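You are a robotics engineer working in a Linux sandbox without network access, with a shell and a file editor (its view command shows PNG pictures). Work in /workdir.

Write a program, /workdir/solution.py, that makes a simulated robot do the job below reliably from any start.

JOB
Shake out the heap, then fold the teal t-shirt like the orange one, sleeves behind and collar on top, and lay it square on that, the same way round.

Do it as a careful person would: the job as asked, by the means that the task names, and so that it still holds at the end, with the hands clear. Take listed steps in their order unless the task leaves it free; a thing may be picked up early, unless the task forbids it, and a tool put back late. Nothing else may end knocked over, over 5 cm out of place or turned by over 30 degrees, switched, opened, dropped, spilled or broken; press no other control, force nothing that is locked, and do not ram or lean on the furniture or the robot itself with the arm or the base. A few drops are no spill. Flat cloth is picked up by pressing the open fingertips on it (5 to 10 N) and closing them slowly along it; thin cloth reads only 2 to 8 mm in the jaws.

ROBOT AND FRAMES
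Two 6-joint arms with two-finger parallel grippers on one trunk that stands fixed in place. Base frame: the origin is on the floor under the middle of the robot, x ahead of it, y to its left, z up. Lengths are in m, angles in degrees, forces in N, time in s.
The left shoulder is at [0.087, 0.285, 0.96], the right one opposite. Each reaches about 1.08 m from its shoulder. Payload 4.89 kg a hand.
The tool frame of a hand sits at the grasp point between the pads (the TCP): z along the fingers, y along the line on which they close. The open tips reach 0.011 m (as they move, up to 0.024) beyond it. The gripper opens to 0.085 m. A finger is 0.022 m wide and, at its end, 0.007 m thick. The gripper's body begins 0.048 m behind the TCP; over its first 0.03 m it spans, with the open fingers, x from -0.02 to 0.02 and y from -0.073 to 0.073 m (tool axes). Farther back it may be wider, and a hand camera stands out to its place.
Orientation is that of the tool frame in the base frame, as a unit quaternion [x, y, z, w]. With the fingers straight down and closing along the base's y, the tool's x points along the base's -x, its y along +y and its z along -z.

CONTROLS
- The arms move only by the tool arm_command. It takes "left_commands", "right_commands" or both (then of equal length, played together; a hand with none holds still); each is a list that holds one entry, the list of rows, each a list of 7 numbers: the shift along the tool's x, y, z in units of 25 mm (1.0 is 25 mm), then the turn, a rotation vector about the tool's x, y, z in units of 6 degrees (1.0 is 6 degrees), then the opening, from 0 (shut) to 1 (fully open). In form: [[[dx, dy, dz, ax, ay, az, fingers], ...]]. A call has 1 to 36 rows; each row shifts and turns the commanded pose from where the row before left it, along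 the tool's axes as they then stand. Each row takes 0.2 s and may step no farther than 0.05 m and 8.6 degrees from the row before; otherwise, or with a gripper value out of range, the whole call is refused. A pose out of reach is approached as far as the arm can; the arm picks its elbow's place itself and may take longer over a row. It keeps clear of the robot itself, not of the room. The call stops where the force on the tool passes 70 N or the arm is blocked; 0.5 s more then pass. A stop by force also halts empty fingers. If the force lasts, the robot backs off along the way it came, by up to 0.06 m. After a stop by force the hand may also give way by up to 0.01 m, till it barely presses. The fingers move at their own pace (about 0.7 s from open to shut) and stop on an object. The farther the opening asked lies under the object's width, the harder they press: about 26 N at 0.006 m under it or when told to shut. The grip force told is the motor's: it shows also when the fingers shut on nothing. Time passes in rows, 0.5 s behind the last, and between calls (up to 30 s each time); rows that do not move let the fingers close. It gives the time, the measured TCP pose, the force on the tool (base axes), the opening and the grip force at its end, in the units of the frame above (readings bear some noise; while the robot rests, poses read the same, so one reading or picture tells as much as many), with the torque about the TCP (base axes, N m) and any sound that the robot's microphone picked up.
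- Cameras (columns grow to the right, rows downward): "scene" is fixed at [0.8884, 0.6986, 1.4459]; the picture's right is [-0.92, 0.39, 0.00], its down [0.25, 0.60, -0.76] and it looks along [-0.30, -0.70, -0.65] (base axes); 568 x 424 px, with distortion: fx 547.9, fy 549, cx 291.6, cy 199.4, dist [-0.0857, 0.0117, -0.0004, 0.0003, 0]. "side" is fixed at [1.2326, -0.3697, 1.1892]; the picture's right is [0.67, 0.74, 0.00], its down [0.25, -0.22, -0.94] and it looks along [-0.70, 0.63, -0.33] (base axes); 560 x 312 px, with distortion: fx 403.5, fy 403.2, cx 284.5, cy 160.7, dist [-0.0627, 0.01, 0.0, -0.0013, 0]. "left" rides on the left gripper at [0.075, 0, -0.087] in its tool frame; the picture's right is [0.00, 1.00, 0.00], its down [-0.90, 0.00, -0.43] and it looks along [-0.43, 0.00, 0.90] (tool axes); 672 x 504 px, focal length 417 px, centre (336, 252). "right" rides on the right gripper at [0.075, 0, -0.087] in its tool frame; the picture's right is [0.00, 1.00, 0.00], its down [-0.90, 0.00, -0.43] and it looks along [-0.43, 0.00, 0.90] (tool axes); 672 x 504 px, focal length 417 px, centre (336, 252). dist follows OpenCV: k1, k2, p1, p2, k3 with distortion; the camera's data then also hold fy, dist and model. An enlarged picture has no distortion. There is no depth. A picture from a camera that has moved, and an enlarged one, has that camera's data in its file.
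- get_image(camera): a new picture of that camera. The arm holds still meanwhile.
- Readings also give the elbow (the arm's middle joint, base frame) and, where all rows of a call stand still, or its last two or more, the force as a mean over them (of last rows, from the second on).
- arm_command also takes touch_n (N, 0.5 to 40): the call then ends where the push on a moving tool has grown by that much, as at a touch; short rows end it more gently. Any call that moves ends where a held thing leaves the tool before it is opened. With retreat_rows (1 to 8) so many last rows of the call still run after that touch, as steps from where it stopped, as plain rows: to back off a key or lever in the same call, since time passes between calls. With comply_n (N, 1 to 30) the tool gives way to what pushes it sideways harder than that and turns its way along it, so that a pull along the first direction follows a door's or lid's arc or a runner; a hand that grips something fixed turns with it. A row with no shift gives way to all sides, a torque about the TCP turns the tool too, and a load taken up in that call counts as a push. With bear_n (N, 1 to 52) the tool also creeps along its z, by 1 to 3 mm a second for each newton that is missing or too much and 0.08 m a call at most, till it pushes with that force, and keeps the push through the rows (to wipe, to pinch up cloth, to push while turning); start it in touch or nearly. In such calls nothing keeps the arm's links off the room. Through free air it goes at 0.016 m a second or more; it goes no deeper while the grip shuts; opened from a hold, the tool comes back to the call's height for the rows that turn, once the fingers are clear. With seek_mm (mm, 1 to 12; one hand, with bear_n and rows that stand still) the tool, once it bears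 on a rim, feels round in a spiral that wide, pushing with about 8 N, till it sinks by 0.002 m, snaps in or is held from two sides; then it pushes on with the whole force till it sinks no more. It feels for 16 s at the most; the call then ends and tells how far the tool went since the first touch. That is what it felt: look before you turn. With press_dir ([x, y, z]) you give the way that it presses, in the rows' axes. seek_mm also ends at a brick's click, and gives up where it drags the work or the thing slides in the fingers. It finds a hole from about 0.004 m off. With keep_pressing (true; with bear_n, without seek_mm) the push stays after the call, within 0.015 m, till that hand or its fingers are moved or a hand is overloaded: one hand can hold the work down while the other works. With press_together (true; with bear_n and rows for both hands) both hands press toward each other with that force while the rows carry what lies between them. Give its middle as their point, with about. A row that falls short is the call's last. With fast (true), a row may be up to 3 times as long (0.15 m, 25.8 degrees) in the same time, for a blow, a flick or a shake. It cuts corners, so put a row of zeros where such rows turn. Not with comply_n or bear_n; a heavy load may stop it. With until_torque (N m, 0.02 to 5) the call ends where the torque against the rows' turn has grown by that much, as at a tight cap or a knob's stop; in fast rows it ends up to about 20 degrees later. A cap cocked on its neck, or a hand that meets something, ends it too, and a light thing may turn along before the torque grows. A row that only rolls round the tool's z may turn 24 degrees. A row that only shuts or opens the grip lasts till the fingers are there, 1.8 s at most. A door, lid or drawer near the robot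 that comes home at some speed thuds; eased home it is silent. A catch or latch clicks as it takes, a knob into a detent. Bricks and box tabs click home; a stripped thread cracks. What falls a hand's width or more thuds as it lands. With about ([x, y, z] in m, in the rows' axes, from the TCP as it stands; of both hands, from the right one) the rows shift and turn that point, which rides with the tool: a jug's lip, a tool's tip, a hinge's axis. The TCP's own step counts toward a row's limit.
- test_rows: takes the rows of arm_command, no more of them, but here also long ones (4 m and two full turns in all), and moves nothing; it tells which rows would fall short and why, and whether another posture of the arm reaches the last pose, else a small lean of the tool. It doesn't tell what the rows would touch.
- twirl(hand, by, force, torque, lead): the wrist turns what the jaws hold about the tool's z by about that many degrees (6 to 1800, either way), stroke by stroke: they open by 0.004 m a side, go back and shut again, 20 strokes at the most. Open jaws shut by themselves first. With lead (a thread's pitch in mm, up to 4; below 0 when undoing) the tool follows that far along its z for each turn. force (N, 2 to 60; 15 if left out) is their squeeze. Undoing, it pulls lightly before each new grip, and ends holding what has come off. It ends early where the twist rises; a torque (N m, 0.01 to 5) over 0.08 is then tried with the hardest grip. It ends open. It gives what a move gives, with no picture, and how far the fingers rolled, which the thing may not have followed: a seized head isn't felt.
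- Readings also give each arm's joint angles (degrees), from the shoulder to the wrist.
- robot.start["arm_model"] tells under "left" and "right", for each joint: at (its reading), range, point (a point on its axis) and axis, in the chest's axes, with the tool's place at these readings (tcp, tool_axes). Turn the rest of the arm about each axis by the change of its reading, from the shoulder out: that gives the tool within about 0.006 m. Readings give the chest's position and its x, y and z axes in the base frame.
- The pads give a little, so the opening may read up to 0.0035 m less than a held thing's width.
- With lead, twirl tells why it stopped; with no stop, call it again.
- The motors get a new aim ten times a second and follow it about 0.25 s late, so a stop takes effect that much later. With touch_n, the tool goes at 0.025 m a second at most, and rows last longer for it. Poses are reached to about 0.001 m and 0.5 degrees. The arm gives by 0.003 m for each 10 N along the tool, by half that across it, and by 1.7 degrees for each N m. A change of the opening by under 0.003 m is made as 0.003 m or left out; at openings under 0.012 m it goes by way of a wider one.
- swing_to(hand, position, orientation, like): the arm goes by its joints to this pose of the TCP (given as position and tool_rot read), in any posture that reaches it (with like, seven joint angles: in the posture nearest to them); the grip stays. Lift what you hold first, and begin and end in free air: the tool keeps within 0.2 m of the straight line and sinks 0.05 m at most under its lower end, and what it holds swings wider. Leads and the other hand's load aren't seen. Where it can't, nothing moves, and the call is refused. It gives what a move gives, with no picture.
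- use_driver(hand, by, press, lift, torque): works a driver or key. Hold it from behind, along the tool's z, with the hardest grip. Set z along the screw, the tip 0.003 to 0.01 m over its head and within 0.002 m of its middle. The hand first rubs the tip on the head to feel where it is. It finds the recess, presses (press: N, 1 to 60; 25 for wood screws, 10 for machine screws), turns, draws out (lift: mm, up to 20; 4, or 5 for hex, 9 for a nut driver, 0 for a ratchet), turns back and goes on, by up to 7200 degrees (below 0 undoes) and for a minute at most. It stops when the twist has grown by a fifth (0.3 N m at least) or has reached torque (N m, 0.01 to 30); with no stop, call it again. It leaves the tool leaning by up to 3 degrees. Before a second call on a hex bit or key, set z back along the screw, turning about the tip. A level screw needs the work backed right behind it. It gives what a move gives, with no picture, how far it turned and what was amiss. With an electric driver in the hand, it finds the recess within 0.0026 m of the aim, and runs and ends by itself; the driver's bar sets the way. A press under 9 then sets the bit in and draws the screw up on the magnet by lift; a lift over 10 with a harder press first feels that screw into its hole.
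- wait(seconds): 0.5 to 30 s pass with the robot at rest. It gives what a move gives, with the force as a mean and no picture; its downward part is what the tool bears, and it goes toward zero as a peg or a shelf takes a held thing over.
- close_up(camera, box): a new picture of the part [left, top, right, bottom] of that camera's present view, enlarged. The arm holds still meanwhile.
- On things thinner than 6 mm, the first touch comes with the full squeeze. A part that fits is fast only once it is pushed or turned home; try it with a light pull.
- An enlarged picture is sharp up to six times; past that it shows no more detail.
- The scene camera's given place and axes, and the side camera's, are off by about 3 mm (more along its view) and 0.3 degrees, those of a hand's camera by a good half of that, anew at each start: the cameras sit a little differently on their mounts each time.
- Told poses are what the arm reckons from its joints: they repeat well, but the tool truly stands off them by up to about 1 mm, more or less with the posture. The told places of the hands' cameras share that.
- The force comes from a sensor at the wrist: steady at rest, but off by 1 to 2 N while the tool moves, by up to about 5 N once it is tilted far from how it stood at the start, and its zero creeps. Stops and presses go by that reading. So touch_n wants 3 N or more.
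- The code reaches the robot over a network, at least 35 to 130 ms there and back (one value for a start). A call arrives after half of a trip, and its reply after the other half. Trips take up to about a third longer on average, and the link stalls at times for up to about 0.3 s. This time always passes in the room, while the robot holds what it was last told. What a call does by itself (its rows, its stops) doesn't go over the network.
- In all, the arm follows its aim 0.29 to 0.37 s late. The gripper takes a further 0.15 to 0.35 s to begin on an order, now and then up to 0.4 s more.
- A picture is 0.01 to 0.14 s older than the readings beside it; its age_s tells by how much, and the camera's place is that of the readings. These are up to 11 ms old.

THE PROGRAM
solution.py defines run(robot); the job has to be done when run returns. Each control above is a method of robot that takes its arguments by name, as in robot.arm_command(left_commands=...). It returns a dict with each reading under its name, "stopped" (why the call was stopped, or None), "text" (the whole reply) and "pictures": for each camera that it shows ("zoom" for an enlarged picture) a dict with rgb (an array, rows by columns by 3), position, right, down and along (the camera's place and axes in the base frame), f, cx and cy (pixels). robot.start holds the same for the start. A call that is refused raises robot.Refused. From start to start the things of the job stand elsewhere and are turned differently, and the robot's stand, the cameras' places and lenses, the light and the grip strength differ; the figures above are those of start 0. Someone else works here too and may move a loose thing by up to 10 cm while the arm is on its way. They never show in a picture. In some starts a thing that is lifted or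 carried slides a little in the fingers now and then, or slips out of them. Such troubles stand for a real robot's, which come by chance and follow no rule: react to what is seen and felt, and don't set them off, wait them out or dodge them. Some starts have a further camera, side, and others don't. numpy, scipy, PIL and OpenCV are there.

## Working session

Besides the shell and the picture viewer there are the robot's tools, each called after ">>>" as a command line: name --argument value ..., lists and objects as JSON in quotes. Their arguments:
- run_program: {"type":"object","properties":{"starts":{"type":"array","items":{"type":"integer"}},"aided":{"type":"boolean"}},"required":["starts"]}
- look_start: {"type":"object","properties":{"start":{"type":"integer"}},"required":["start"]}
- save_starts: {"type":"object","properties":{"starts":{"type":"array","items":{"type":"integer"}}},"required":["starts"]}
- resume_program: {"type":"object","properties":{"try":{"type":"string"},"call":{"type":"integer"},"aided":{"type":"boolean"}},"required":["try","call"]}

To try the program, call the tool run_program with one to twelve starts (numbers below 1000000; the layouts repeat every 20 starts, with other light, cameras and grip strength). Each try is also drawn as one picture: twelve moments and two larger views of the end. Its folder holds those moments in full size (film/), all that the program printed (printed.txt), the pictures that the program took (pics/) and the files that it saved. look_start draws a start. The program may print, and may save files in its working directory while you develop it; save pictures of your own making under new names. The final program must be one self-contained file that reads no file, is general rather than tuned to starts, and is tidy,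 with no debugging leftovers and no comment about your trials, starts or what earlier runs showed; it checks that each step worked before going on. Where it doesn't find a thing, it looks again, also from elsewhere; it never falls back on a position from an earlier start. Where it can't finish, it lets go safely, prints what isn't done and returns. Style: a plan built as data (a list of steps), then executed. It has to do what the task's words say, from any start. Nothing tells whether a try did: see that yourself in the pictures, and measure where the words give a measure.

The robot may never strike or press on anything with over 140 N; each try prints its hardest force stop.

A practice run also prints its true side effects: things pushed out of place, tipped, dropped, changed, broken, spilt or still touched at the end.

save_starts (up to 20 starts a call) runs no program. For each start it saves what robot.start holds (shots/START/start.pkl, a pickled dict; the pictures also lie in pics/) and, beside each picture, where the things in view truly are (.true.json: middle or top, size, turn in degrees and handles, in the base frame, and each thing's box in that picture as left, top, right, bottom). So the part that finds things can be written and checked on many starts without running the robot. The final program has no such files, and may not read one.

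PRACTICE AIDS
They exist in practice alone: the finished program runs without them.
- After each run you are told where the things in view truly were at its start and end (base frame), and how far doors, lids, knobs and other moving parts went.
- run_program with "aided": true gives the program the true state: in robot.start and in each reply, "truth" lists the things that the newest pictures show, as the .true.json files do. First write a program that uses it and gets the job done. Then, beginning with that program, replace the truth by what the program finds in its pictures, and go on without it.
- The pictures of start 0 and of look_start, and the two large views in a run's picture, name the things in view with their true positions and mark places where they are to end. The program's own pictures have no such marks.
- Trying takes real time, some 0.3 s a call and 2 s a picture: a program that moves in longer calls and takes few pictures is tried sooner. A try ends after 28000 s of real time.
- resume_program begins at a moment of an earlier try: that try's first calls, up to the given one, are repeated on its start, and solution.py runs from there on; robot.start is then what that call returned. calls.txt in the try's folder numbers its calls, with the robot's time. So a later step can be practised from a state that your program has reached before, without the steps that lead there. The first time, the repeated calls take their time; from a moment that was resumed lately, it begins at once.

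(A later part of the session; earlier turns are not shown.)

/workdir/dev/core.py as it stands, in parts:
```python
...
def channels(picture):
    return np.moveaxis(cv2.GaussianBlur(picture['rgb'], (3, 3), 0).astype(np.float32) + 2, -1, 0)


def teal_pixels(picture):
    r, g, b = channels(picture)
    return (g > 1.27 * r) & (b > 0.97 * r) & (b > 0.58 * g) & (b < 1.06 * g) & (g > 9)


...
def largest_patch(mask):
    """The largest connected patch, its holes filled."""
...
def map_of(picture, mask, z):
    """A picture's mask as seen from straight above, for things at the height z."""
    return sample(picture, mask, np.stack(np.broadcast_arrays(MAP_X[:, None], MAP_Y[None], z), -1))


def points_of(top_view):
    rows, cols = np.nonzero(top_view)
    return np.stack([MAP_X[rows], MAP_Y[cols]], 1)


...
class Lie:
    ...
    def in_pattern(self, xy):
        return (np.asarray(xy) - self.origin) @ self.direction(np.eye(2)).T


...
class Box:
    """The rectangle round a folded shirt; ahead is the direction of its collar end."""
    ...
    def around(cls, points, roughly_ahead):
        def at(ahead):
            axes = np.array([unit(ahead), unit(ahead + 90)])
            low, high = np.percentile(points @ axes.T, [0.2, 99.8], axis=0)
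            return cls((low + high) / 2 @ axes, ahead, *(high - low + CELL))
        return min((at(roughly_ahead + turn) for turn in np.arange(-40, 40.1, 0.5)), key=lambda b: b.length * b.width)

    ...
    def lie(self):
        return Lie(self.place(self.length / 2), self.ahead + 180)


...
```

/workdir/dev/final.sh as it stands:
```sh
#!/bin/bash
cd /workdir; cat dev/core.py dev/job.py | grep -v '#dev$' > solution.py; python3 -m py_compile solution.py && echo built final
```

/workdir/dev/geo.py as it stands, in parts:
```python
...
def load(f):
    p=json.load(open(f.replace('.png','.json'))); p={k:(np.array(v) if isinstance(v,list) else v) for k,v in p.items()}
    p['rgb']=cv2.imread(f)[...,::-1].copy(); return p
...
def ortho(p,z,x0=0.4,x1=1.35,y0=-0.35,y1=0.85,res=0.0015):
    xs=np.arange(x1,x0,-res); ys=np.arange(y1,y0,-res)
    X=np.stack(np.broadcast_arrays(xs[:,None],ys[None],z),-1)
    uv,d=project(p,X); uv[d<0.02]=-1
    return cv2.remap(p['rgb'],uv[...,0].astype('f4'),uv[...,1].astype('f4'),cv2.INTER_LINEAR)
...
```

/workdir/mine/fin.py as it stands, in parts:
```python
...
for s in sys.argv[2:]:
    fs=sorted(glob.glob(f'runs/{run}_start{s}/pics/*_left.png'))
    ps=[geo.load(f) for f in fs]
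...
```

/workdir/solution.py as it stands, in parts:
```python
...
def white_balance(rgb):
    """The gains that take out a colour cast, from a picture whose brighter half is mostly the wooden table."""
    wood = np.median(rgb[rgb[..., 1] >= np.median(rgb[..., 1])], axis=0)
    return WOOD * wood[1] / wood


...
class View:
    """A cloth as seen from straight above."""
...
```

View /workdir/mine/final_tops.png

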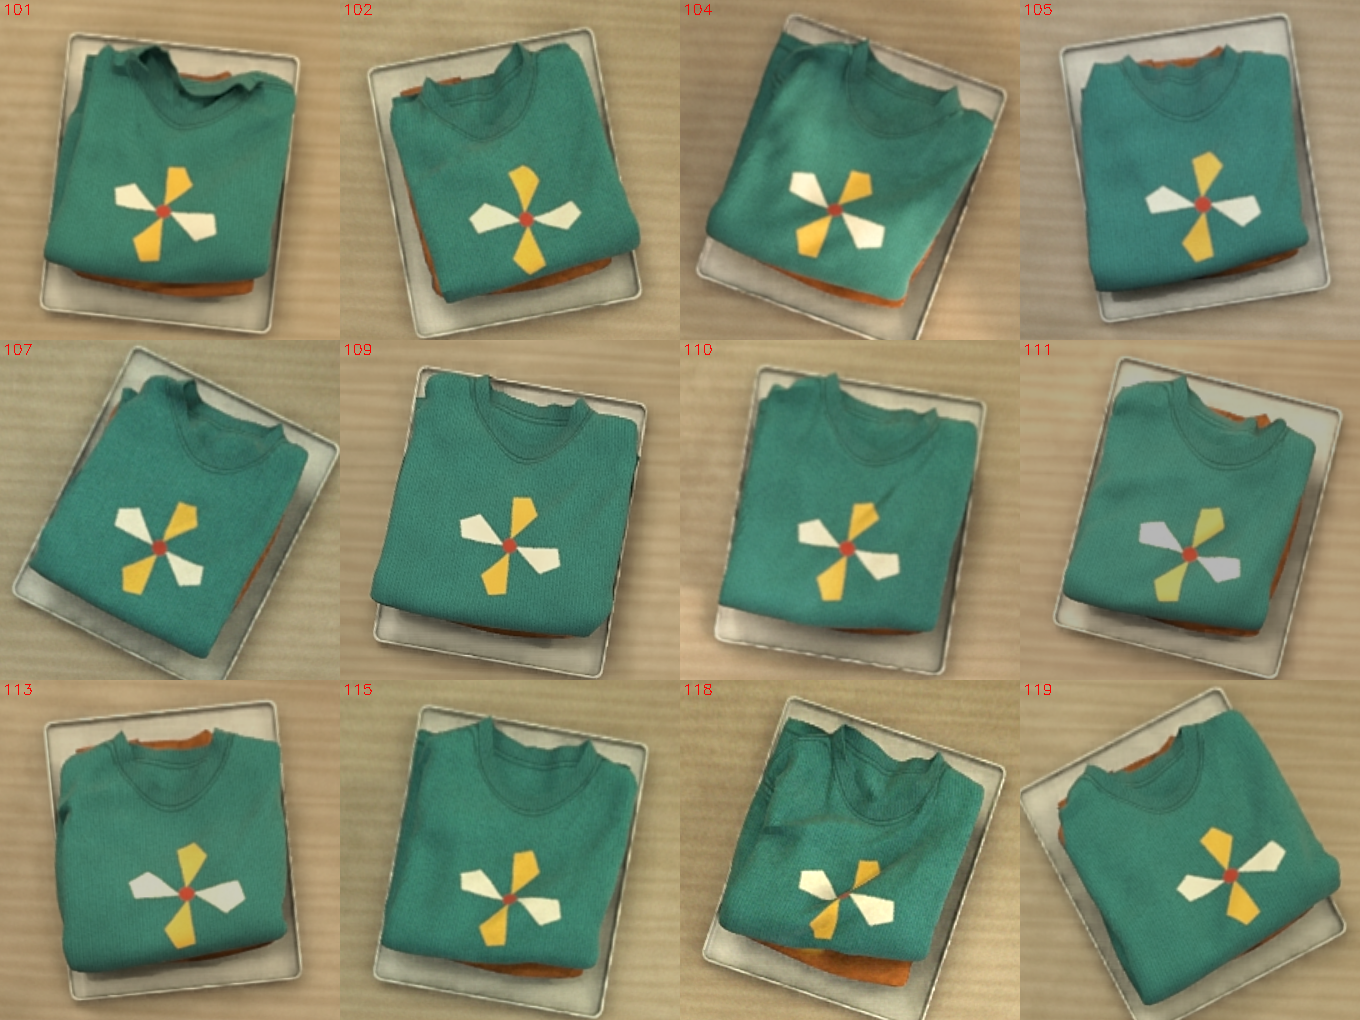

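View /workdir/runs/029_start118/film.png

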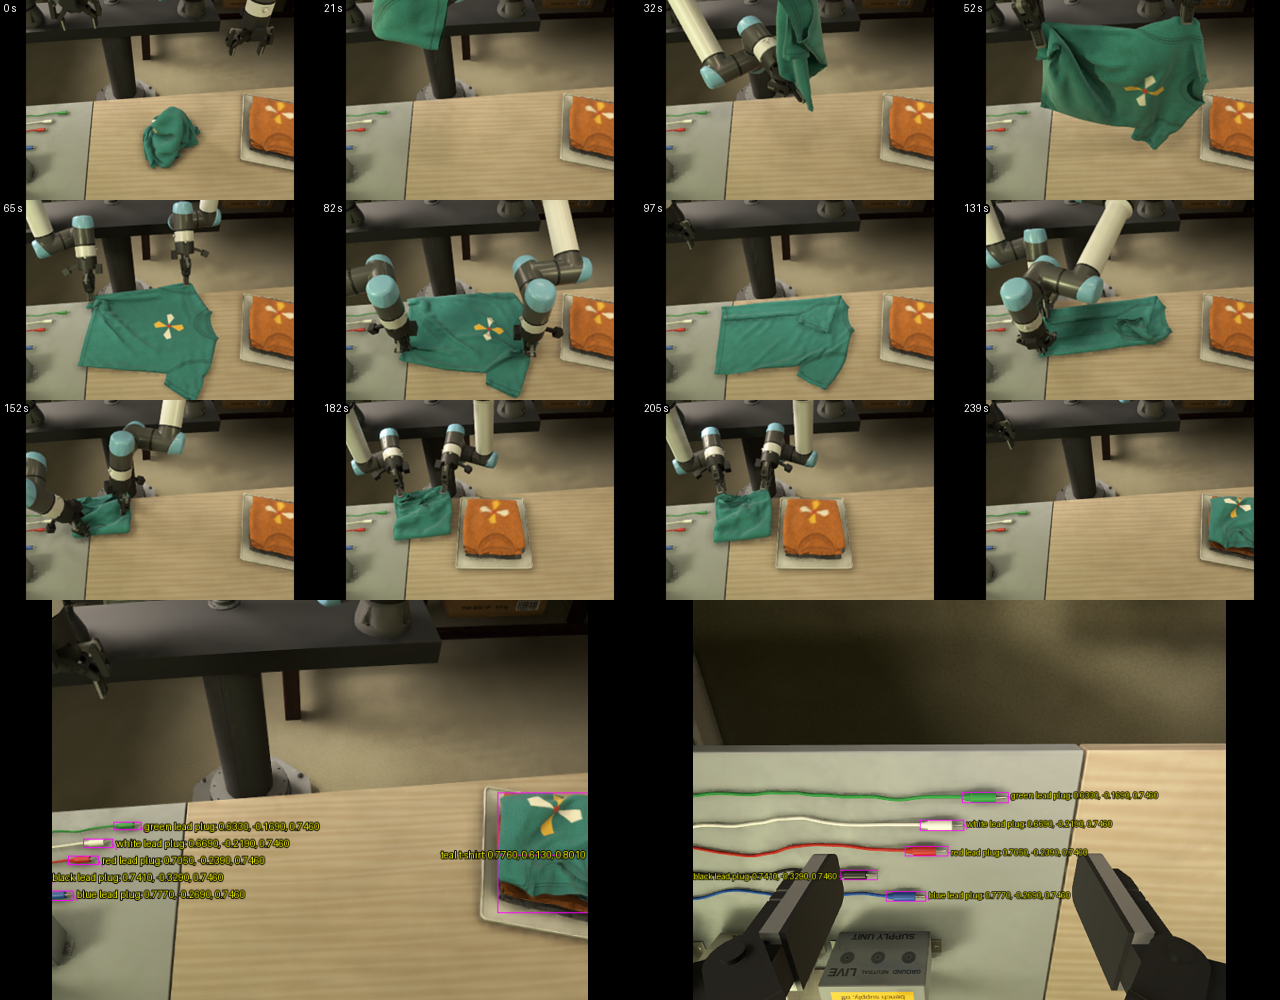

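```bash
cd /workdir && ls shots | head -3; ls shots/900 shots/900/pics 2>/dev/null; python - <<'EOF'
import json,glob
f=sorted(glob.glob('shots/900/**/*scene*.true.json',recursive=True))[0]
d=json.load(open(f))
for t in (d if isinstance(d,list) else d.get('things',d)):
    s=json.dumps(t)
    if 'shirt' in s or 'tray' in s: print(s)
EOF
for s in 101 118; do ls runs/029_start$s/pics/*.png | tail -12 | xargs -n1 basename | tr '\n' ' '; echo; tail -45 runs/029_start$s/calls.txt | tr '\n' ';'; echo; done
```

```text
0
1
10
shots/900:
pics
start.pkl

shots/900/pics:
000_left.json
000_left.png
000_left.true.json
000_right.json
000_right.png
000_right.true.json
000_scene.json
000_scene.png
000_scene.true.json
000_side.json
000_side.png
000_side.true.json
{"name": "teal t-shirt", "centre": [0.781, 0.22, 0.775], "corners": [[0.683, 0.286, 0.75], [0.743, 0.135, 0.75], [0.89, 0.152, 0.744], [0.809, 0.32, 0.746]], "top_z": 0.868, "own_corners": [[0.862, 0.215, 0.742], [0.786, 0.197, 0.741], [0.764, 0.318, 0.741], [0.842, 0.147, 0.744]], "lies_open": 0.17, "neck": [0.69, 0.273, 0.741], "box": [308, 218, 421, 361]}
{"name": "folded orange t-shirt", "centre": [0.784, 0.542, 0.775], "size": [0.215, 0.244, 0.021], "yaw": -102.0, "tilt": 0, "foot_top_z": [0.765, 0.785], "box": [421, 144, 573, 252]}
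{"name": "folded grey t-shirt", "centre": [0.788, 0.545, 0.754], "size": [0.215, 0.244, 0.021], "yaw": -103.0, "tilt": 0, "foot_top_z": [0.744, 0.765], "box": [422, 174, 571, 260]}
{"name": "laundry tray", "centre": [0.788, 0.542, 0.746], "size": [0.25, 0.3, 0.012], "yaw": -102.0, "tilt": 0, "foot_top_z": [0.74, 0.752], "box": [395, 139, 598, 286]}
060_left.png 069_left.png 077_left.png 084_left.png 086_left.png 093_left.png 094_left.png 095_left.png 107_left.png 108_left.png 122_left.png 128_left.png 
57 147.9 s get_image;58 152.6 s arm_command;59 160.0 s arm_command;60 161.6 s arm_command;61 162.6 s arm_command;62 164.8 s arm_command;63 164.9 s get_image;64 167.5 s arm_command;65 167.7 s get_image;66 170.4 s arm_command;67 172.4 s arm_command;68 178.7 s arm_command;69 180.9 s arm_command;70 181.0 s get_image;71 181.2 s get_image;72 181.4 s get_image;73 184.7 s arm_command;74 186.9 s arm_command;75 189.6 s arm_command;76 192.0 s arm_command;77 193.8 s arm_command;78 196.2 s arm_command;79 198.1 s arm_command;80 204.0 s arm_command;81 206.2 s arm_command;82 206.3 s get_image;83 206.6 s get_image;84 210.0 s arm_command;85 212.2 s arm_command;86 214.8 s arm_command;87 217.2 s arm_command;88 219.1 s arm_command;89 221.5 s arm_command;90 224.6 s arm_command;91 227.8 s arm_command;92 231.4 s arm_command;93 234.5 s arm_command;94 237.5 s arm_command;95 237.7 s get_image;96 240.3 s arm_command;97 242.3 s arm_command;98 247.7 s arm_command;99 250.2 s arm_command;100 250.4 s get_image;101 252.3 s arm_command;
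060_left.png 068_left.png 076_left.png 083_left.png 085_left.png 092_left.png 093_left.png 094_left.png 106_left.png 107_left.png 121_left.png 127_left.png 
57 140.4 s get_image;58 144.7 s arm_command;59 151.9 s arm_command;60 153.6 s arm_command;61 154.5 s arm_command;62 156.6 s arm_command;63 156.7 s get_image;64 158.3 s arm_command;65 158.3 s get_image;66 161.0 s arm_command;67 162.9 s arm_command;68 168.8 s arm_command;69 171.7 s arm_command;70 171.7 s get_image;71 171.9 s get_image;72 172.0 s get_image;73 175.2 s arm_command;74 177.3 s arm_command;75 179.8 s arm_command;76 182.1 s arm_command;77 184.0 s arm_command;78 186.3 s arm_command;79 188.0 s arm_command;80 193.8 s arm_command;81 196.7 s arm_command;82 196.8 s get_image;83 197.0 s get_image;84 200.2 s arm_command;85 202.3 s arm_command;86 204.8 s arm_command;87 207.1 s arm_command;88 208.8 s arm_command;89 211.1 s arm_command;90 214.1 s arm_command;91 217.0 s arm_command;92 220.5 s arm_command;93 223.6 s arm_command;94 226.4 s arm_command;95 226.5 s get_image;96 229.0 s arm_command;97 230.9 s arm_command;98 236.8 s arm_command;99 238.4 s arm_command;100 238.4 s get_image;101 239.4 s arm_command;
```

```bash
cd /workdir && cat > mine/pk.py <<'EOF'
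import sys,glob; sys.path.insert(0,'dev'); import geo,cv2,numpy as np
import importlib.util
spec=importlib.util.spec_from_file_location('sol','solution.py'); S=importlib.util.module_from_spec(spec); sys.modules['sol']=S; spec.loader.exec_module(S)
rows=[]
for a in sys.argv[1:]:
    run,s,ids=a.split(':'); row=[]
    fs=sorted(glob.glob(f'runs/{run}_start{s}/pics/*_left.png'))
    gain=S.white_balance(geo.load(fs[1] if 'pics/000' in fs[0] else fs[0])['rgb'])
    for i in ids.split(','):
        f=fs[int(i)]; p=geo.load(f); q={**p,'rgb':p['rgb']*gain}; z=.752 if int(i)<-2 else .795
        v=S.View(q,S.teal_pixels,z); c=(v.points.min(0)+v.points.max(0))/2; n=300
        im=geo.ortho(p,z,c[0]-.15,c[0]+.15,c[1]-.15,c[1]+.15,.001)[:n,:n,::-1].astype('f4')
        im=np.clip(im*125/np.median(im[n//3:2*n//3,n//3:2*n//3,1]),0,255).astype('u1'); im=cv2.resize(im,(n,n))
        cv2.putText(im,s+' '+f.split('/')[-1][:3],(2,14),0,.5,(0,0,255),1); row.append(im)
    rows.append(np.hstack(row))
cv2.imwrite('mine/packets.png',np.vstack(rows))
EOF
python mine/pk.py 029:101:-10,-9,-5,-3,-2 029:118:-10,-9,-5,-3,-2 029:104:-8,-7,-5,-3,-2 029:109:-8,-7,-5,-3,-2; sed -n 1,60p dev/hooks.py; cat dev/e13.py; cat dev/mk.sh dev/final.sh
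```

```text
# ---- dev hooks
import time, json, traceback
_log = open('log.txt', 'w')
def note(*a): print(*a, file=_log, flush=True)
class TimeUp(Exception): pass
class Spy:
    limit = 1e9
    def __init__(s, r): s._r = r; s.start = r.start; s.Refused = r.Refused; s.n = 0; s.t0 = time.time(); s.clock = 0
    def __getattr__(s, name):
        def call(**kw):
            if s.clock > s.limit: raise TimeUp()
            o = getattr(s._r, name)(**kw); s.n += 1
            who = '.'.join([f.name for f in traceback.extract_stack()[:-1] if f.name not in ('move', 'picture', '<module>', 'go')][-2:])
            if 'clock' in o:
                s.clock = o['clock']
                f = lambda h: '%d,%d,%d o%.1f F%d,%d,%d' % (*np.round(np.array(o[h+'_position'])*1000), o[h+'_opening']*1000, *np.round(o[h+'_wrist_force']))
                extra = [l for l in o['text'].split('\n') if not any(l.startswith(k) for k in ('clock', 'left', 'right', 'chest'))]
                note('%d %.1f/%.0f %s | L %s | R %s %s' % (s.n, o['clock'], time.time()-s.t0, who, f('left'), f('right'), (o['stopped'] or ' '.join(extra))[:150]))
            else:
                t = [t for t in o.get('truth') or [] if 'teal' in t['name']]
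                note(s.n, who, 'PIC', kw.get('camera'), [t[0].get(k) for k in ('own_corners', 'neck', 'top_z', 'lies_open')] if t else '')
                for c, p in o.get('pictures', {}).items():
                    n = 'c%03d_%s_%s' % (s.n, who, c)
                    cv2.imwrite(n + '.png', p['rgb'][..., ::-1])
                    json.dump({k: (v.tolist() if hasattr(v, 'tolist') else v) for k, v in p.items() if k != 'rgb'}, open(n + '.json', 'w'))
            return o
        return call
def _logged(fs):
    def f(self):
        r = fs(self); note('    fit', r and (r.lie.origin.round(3).tolist(), round(r.lie.turn), r.lie.side), round(r.misfit, 1) if r else 'none', 'area', round(self.area, 3), 'print', len(self.chest_print)); return r
    return f
View.far_sleeve, View.front_sleeve = _logged(View.far_sleeve), _logged(View.front_sleeve)
_tip = lowest_tip
def lowest_tip(*a):
    r = _tip(*a); note('    tip', r.round(3)); return r

_run = run
def run(robot):
    robot = Spy(robot); robot.limit = 800
    try: _run(robot)
    except TimeUp as e: note('TROUBLE', repr(e))
    except Exception: note(traceback.format_exc())
#!/bin/bash
cd /workdir; cat "$@" > solution.py; python3 -m py_compile solution.py && echo built
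#!/bin/bash
cd /workdir; cat dev/core.py dev/job.py | grep -v '#dev$' > solution.py; python3 -m py_compile solution.py && echo built final
```

View /workdir/mine/packets.png

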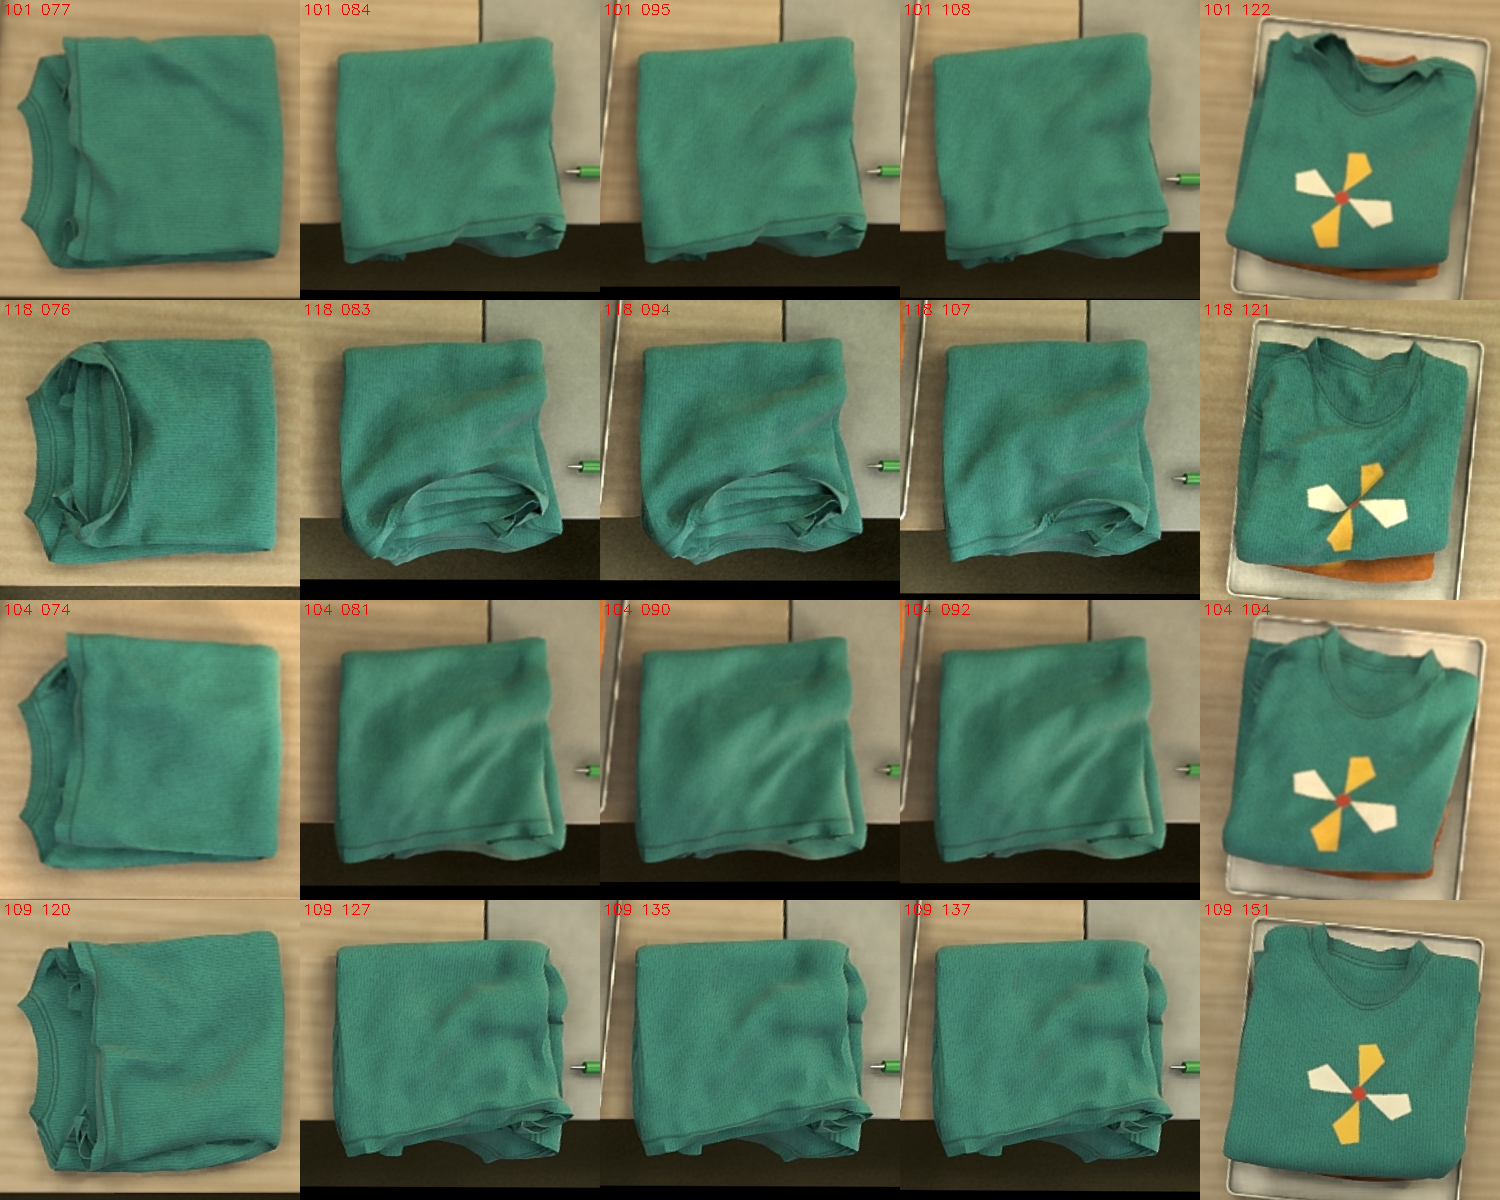

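```bash
cd /workdir && cp solution.py dev/solution_029.py && cp dev/core.py dev/core_029.py && cp dev/job.py dev/job_029.py && cat > mine/cr.py <<'EOF'
import sys,glob,pickle; sys.path.insert(0,'dev'); import geo,cv2,numpy as np
import importlib.util
spec=importlib.util.spec_from_file_location('sol','dev/solution_029.py'); S=importlib.util.module_from_spec(spec); sys.modules['sol']=S; spec.loader.exec_module(S)
out=[]
for d in sorted(glob.glob('runs/02[4789]_start*')):
    fs=sorted(glob.glob(d+'/pics/*_left.png'))
    ps=[(f,geo.load(f)) for f in fs]
    high=[(f,p) for f,p in ps if p['position'][2]>1.3 and p['along'][2]<-.85]
    gain=S.white_balance(high[0][1]['rgb'])
    sel=[high[-2]]
    hk=sorted(glob.glob(d+'/c*check_result*left.png'))
    if hk: sel=[(f,geo.load(f)) for f in hk]
    for k,(f,p) in enumerate(sel):
        q={**p,'rgb':p['rgb']*gain}
        out.append((d[5:8]+'/'+d.split('start')[1]+('' if k==len(sel)-1 else 'x'),q))
pickle.dump(out,open('mine/results.pkl','wb')); print(len(out),[n for n,_ in out])
cells=[]
for name,p in out:
    v=S.View(p,S.teal_pixels,.799); c=(v.points.min(0)+v.points.max(0))/2; n=200
    im=geo.ortho({**p,'rgb':p['rgb'].astype('f4')},.799,c[0]-.135,c[0]+.135,c[1]-.135,c[1]+.135,.00135)[:n,:n,::-1]
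    im=np.clip(im*135/np.median(im[n//3:2*n//3,n//3:2*n//3,1]),0,255).astype('u1'); im=cv2.resize(im,(n,n))
    cv2.putText(im,name,(2,n-4),0,.45,(0,0,255),1); cells.append(im)
while len(cells)%8: cells.append(cells[0]*0)
cv2.imwrite('mine/all_results.png',np.vstack([np.hstack(cells[i:i+8]) for i in range(0,len(cells),8)]))
EOF
python mine/cr.py
```

```text
49 ['024/41', '024/42', '024/44', '024/45', '024/47', '024/49', '024/50', '024/51', '024/53', '024/55', '024/58', '024/59', '027/60', '027/61', '027/62', '027/63', '027/64', '027/66', '027/67', '027/68', '027/72', '027/74', '027/76', '027/77', '028/65', '028/69', '028/70', '028/71', '028/73', '028/75', '028/78', '028/79', '028/80x', '028/80', '028/83', '028/94', '028/96', '029/101', '029/102', '029/104', '029/105', '029/107', '029/109', '029/110', '029/111', '029/113', '029/115', '029/118', '029/119']
```

View /workdir/mine/all_results.png

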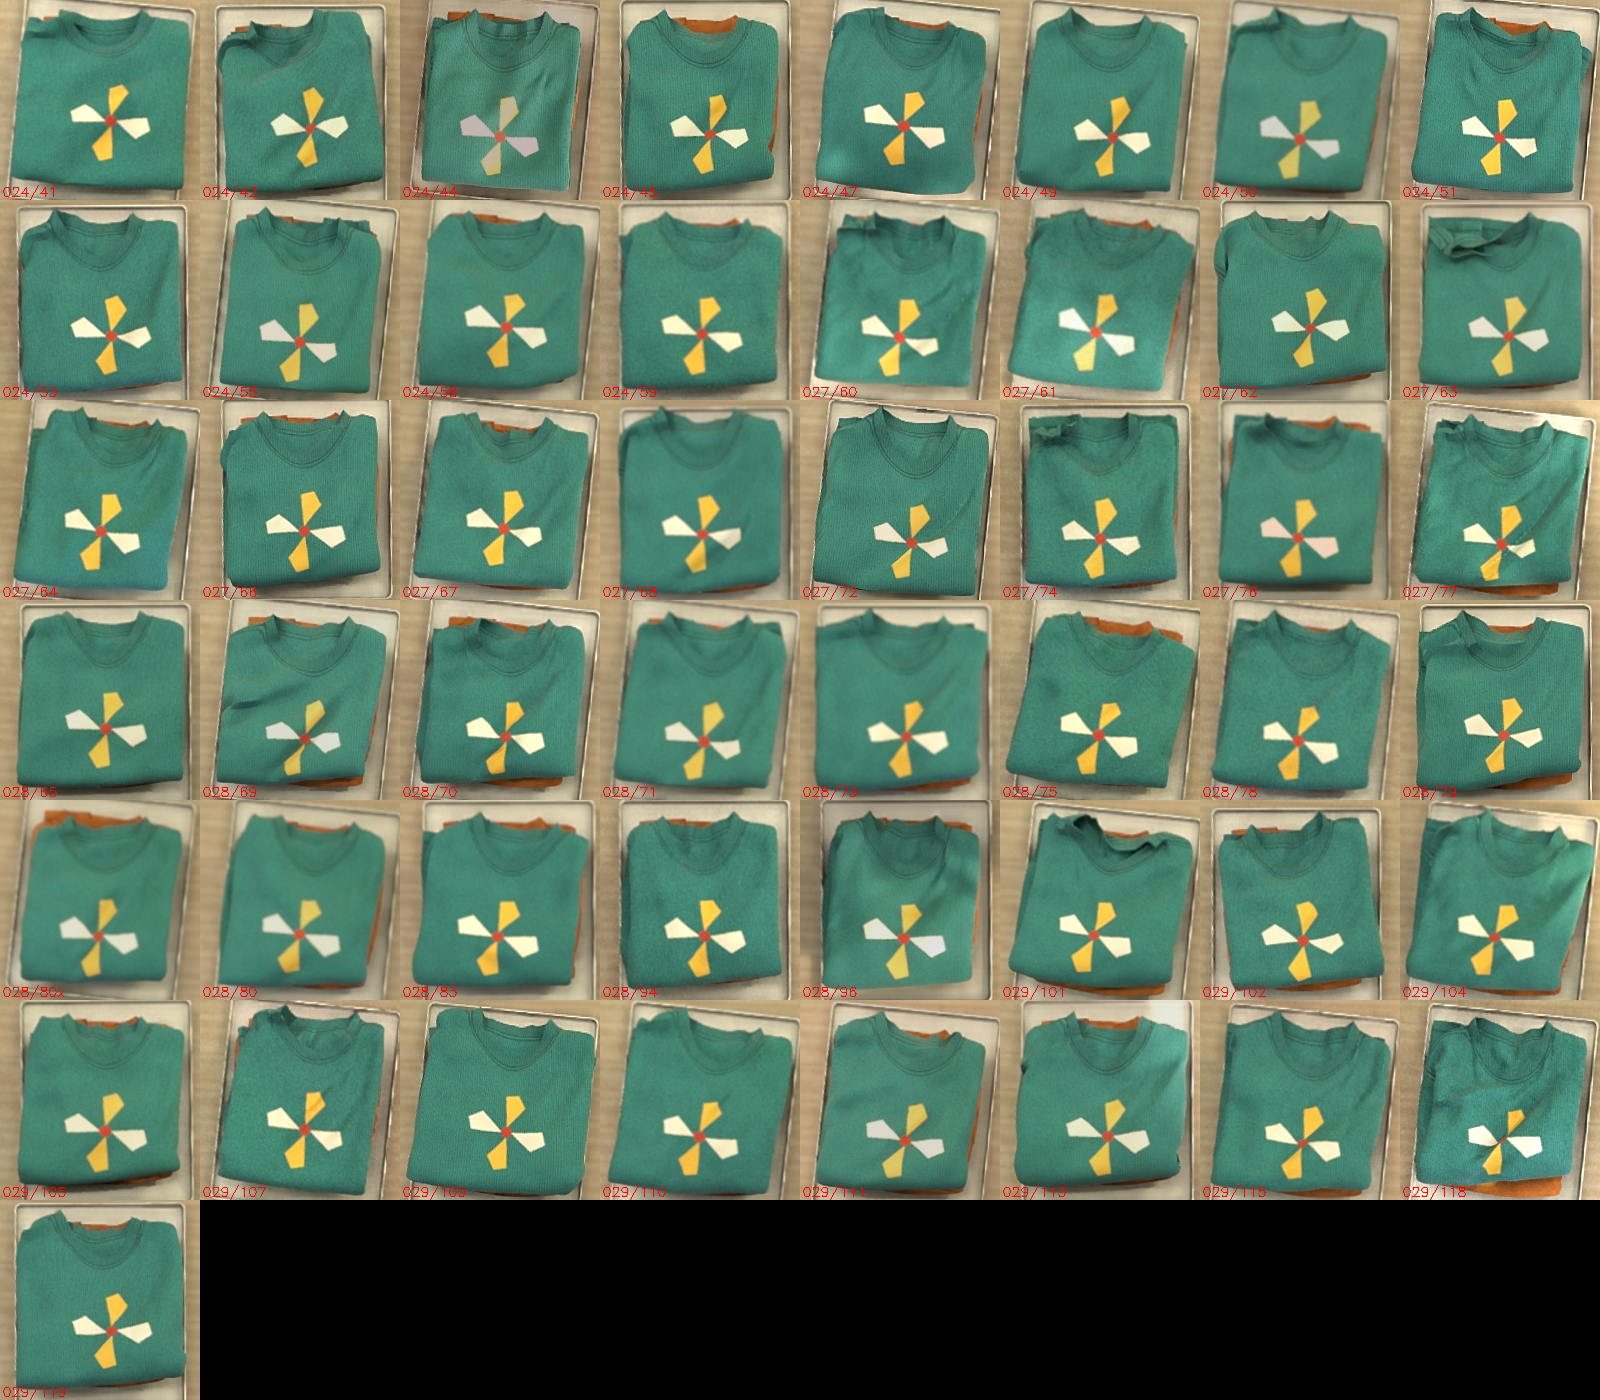

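```bash
cd /workdir && cat > mine/cr2.py <<'EOF'
import sys,glob,pickle; sys.path.insert(0,'dev'); import geo,cv2,numpy as np
from scipy import ndimage
import importlib.util
spec=importlib.util.spec_from_file_location('sol','dev/solution_029.py'); S=importlib.util.module_from_spec(spec); sys.modules['sol']=S; spec.loader.exec_module(S)
R=[]
for name,p in pickle.load(open('mine/results.pkl','rb')):
    z=.799; v=S.View(p,S.teal_pixels,z); box=S.Box.around(v.points,0)
    g=S.channels(p)[1]; teal=S.teal_pixels(p); patch=S.largest_patch(teal)
    med=np.median(g[teal&patch]); g2=cv2.GaussianBlur(np.where(teal&patch,g,med).astype('f4'),(0,0),1.2)
    inner=cv2.erode(patch.astype('u1'),np.ones((9,9),'u1'))>0
    local=cv2.morphologyEx(g2,cv2.MORPH_CLOSE,cv2.getStructuringElement(cv2.MORPH_ELLIPSE,(15,15)))
    pr=cv2.dilate((patch&~teal).astype('u1'),np.ones((7,7),'u1'))>0
    areas=[S.map_of(p,inner&~pr&(g2<k*local),z).sum()*4 for k in (.85,.8,.75,.7,.6)]
    u,w=box.lie().in_pattern(S.points_of(v.cloth&~v.coloured)).T; m=(np.abs(u)<.07)&(w>.08)
    uv=np.stack([u[m],w[m]],1); ev=np.sqrt(np.linalg.eigvalsh(np.cov(uv.T)))*1000
    R.append((name,areas,m.sum()*4,ev,np.ptp(w[m])))
for r in sorted(R,key=lambda r:-r[1][2]): print(r[0].ljust(8),r[1],'print area',r[2],'sd %.1f %.1f ratio %.2f  height %.3f'%(*r[3],r[3][0]/r[3][1],r[4]))
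EOF
python mine/cr2.py
```

```text
029/101  [np.int64(1624), np.int64(1044), np.int64(724), np.int64(548), np.int64(260)] print area 3780 sd 23.8 24.6 ratio 0.97  height 0.102
027/63   [np.int64(1732), np.int64(972), np.int64(632), np.int64(424), np.int64(156)] print area 4140 sd 24.9 25.7 ratio 0.97  height 0.108
027/74   [np.int64(1196), np.int64(768), np.int64(552), np.int64(304), np.int64(80)] print area 3916 sd 23.7 26.5 ratio 0.89  height 0.110
027/60   [np.int64(996), np.int64(676), np.int64(440), np.int64(188), np.int64(0)] print area 3972 sd 24.0 26.1 ratio 0.92  height 0.107
024/42   [np.int64(1096), np.int64(748), np.int64(404), np.int64(200), np.int64(36)] print area 3800 sd 23.2 25.6 ratio 0.91  height 0.107
024/50   [np.int64(968), np.int64(532), np.int64(352), np.int64(168), np.int64(0)] print area 4164 sd 25.5 26.2 ratio 0.98  height 0.109
027/76   [np.int64(1460), np.int64(696), np.int64(312), np.int64(44), np.int64(0)] print area 4192 sd 24.2 26.5 ratio 0.91  height 0.111
024/41   [np.int64(1148), np.int64(660), np.int64(232), np.int64(76), np.int64(4)] print area 3824 sd 24.5 25.3 ratio 0.97  height 0.106
028/69   [np.int64(1256), np.int64(532), np.int64(216), np.int64(116), np.int64(0)] print area 3508 sd 21.6 26.6 ratio 0.81  height 0.105
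027/66   [np.int64(576), np.int64(368), np.int64(196), np.int64(28), np.int64(0)] print area 3960 sd 24.9 26.0 ratio 0.96  height 0.108
028/94   [np.int64(780), np.int64(320), np.int64(184), np.int64(0), np.int64(0)] print area 4008 sd 25.0 26.1 ratio 0.96  height 0.106
029/118  [np.int64(1180), np.int64(440), np.int64(180), np.int64(40), np.int64(0)] print area 3452 sd 20.0 26.2 ratio 0.76  height 0.092
024/51   [np.int64(988), np.int64(472), np.int64(148), np.int64(88), np.int64(0)] print area 3628 sd 23.6 26.2 ratio 0.90  height 0.107
028/96   [np.int64(764), np.int64(368), np.int64(148), np.int64(36), np.int64(0)] print area 4128 sd 24.1 27.0 ratio 0.89  height 0.103
029/104  [np.int64(892), np.int64(324), np.int64(128), np.int64(0), np.int64(0)] print area 4120 sd 24.4 26.2 ratio 0.93  height 0.102
027/62   [np.int64(548), np.int64(216), np.int64(112), np.int64(40), np.int64(0)] print area 3784 sd 23.4 26.0 ratio 0.90  height 0.105
028/65   [np.int64(696), np.int64(304), np.int64(112), np.int64(28), np.int64(0)] print area 3964 sd 24.9 26.0 ratio 0.96  height 0.104
027/68   [np.int64(656), np.int64(328), np.int64(108), np.int64(24), np.int64(0)] print area 4084 sd 24.8 25.2 ratio 0.98  height 0.106
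028/79   [np.int64(1092), np.int64(444), np.int64(84), np.int64(0), np.int64(0)] print area 3616 sd 24.1 25.6 ratio 0.94  height 0.101
029/113  [np.int64(680), np.int64(288), np.int64(76), np.int64(0), np.int64(0)] print area 4080 sd 24.7 26.4 ratio 0.93  height 0.105
029/105  [np.int64(536), np.int64(296), np.int64(72), np.int64(0), np.int64(0)] print area 4108 sd 25.7 26.0 ratio 0.99  height 0.108
029/111  [np.int64(612), np.int64(244), np.int64(72), np.int64(0), np.int64(0)] print area 3908 sd 24.1 26.7 ratio 0.90  height 0.106
029/107  [np.int64(732), np.int64(248), np.int64(40), np.int64(8), np.int64(0)] print area 3916 sd 24.3 26.2 ratio 0.93  height 0.108
024/55   [np.int64(516), np.int64(192), np.int64(36), np.int64(0), np.int64(0)] print area 3912 sd 24.5 26.6 ratio 0.92  height 0.117
029/115  [np.int64(644), np.int64(152), np.int64(36), np.int64(0), np.int64(0)] print area 3784 sd 23.6 25.2 ratio 0.94  height 0.104
024/44   [np.int64(624), np.int64(204), np.int64(32), np.int64(8), np.int64(0)] print area 3936 sd 25.0 26.5 ratio 0.94  height 0.108
024/49   [np.int64(604), np.int64(144), np.int64(32), np.int64(12), np.int64(0)] print area 3796 sd 23.5 26.1 ratio 0.90  height 0.111
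024/53   [np.int64(584), np.int64(160), np.int64(32), np.int64(0), np.int64(0)] print area 3836 sd 24.8 25.5 ratio 0.97  height 0.108
028/78   [np.int64(604), np.int64(128), np.int64(24), np.int64(0), np.int64(0)] print area 3856 sd 24.6 24.7 ratio 1.00  height 0.105
029/102  [np.int64(316), np.int64(116), np.int64(24), np.int64(0), np.int64(0)] print area 20 sd 11.3 38.7 ratio 0.29  height 0.075
027/77   [np.int64(912), np.int64(160), np.int64(12), np.int64(8), np.int64(0)] print area 3492 sd 21.7 26.5 ratio 0.82  height 0.106
028/70   [np.int64(628), np.int64(132), np.int64(12), np.int64(12), np.int64(0)] print area 20 sd 17.4 41.4 ratio 0.42  height 0.054
028/75   [np.int64(248), np.int64(32), np.int64(12), np.int64(0), np.int64(0)] print area 3980 sd 24.6 26.4 ratio 0.93  height 0.104
029/119  [np.int64(472), np.int64(148), np.int64(8), np.int64(0), np.int64(0)] print area 3740 sd 23.3 25.1 ratio 0.93  height 0.100
024/45   [np.int64(368), np.int64(20), np.int64(0), np.int64(0), np.int64(0)] print area 3752 sd 23.9 25.7 ratio 0.93  height 0.107
024/47   [np.int64(56), np.int64(0), np.int64(0), np.int64(0), np.int64(0)] print area 4000 sd 24.2 27.2 ratio 0.89  height 0.103
024/58   [np.int64(148), np.int64(12), np.int64(0), np.int64(0), np.int64(0)] print area 4120 sd 23.9 27.3 ratio 0.88  height 0.102
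024/59   [np.int64(528), np.int64(188), np.int64(0), np.int64(0), np.int64(0)] print area 4116 sd 25.1 26.0 ratio 0.96  height 0.107
027/61   [np.int64(20), np.int64(0), np.int64(0), np.int64(0), np.int64(0)] print area 4200 sd 25.1 26.6 ratio 0.94  height 0.110
027/64   [np.int64(88), np.int64(12), np.int64(0), np.int64(0), np.int64(0)] print area 3948 sd 24.7 26.4 ratio 0.94  height 0.125
027/67   [np.int64(152), np.int64(0), np.int64(0), np.int64(0), np.int64(0)] print area 3784 sd 23.8 25.7 ratio 0.93  height 0.106
027/72   [np.int64(428), np.int64(84), np.int64(0), np.int64(0), np.int64(0)] print area 3484 sd 23.0 25.1 ratio 0.92  height 0.102
028/71   [np.int64(348), np.int64(76), np.int64(0), np.int64(0), np.int64(0)] print area 3964 sd 23.6 26.2 ratio 0.90  height 0.110
028/73   [np.int64(600), np.int64(56), np.int64(0), np.int64(0), np.int64(0)] print area 4132 sd 24.1 25.6 ratio 0.94  height 0.105
028/80x  [np.int64(168), np.int64(0), np.int64(0), np.int64(0), np.int64(0)] print area 4064 sd 25.0 25.3 ratio 0.99  height 0.109
028/80   [np.int64(132), np.int64(4), np.int64(0), np.int64(0), np.int64(0)] print area 4140 sd 24.7 25.7 ratio 0.96  height 0.103
028/83   [np.int64(312), np.int64(36), np.int64(0), np.int64(0), np.int64(0)] print area 4200 sd 25.0 26.7 ratio 0.94  height 0.105
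029/109  [np.int64(472), np.int64(64), np.int64(0), np.int64(0), np.int64(0)] print area 3716 sd 24.3 25.5 ratio 0.95  height 0.105
029/110  [np.int64(444), np.int64(36), np.int64(0), np.int64(0), np.int64(0)] print area 3964 sd 25.0 25.0 ratio 1.00  height 0.106
```

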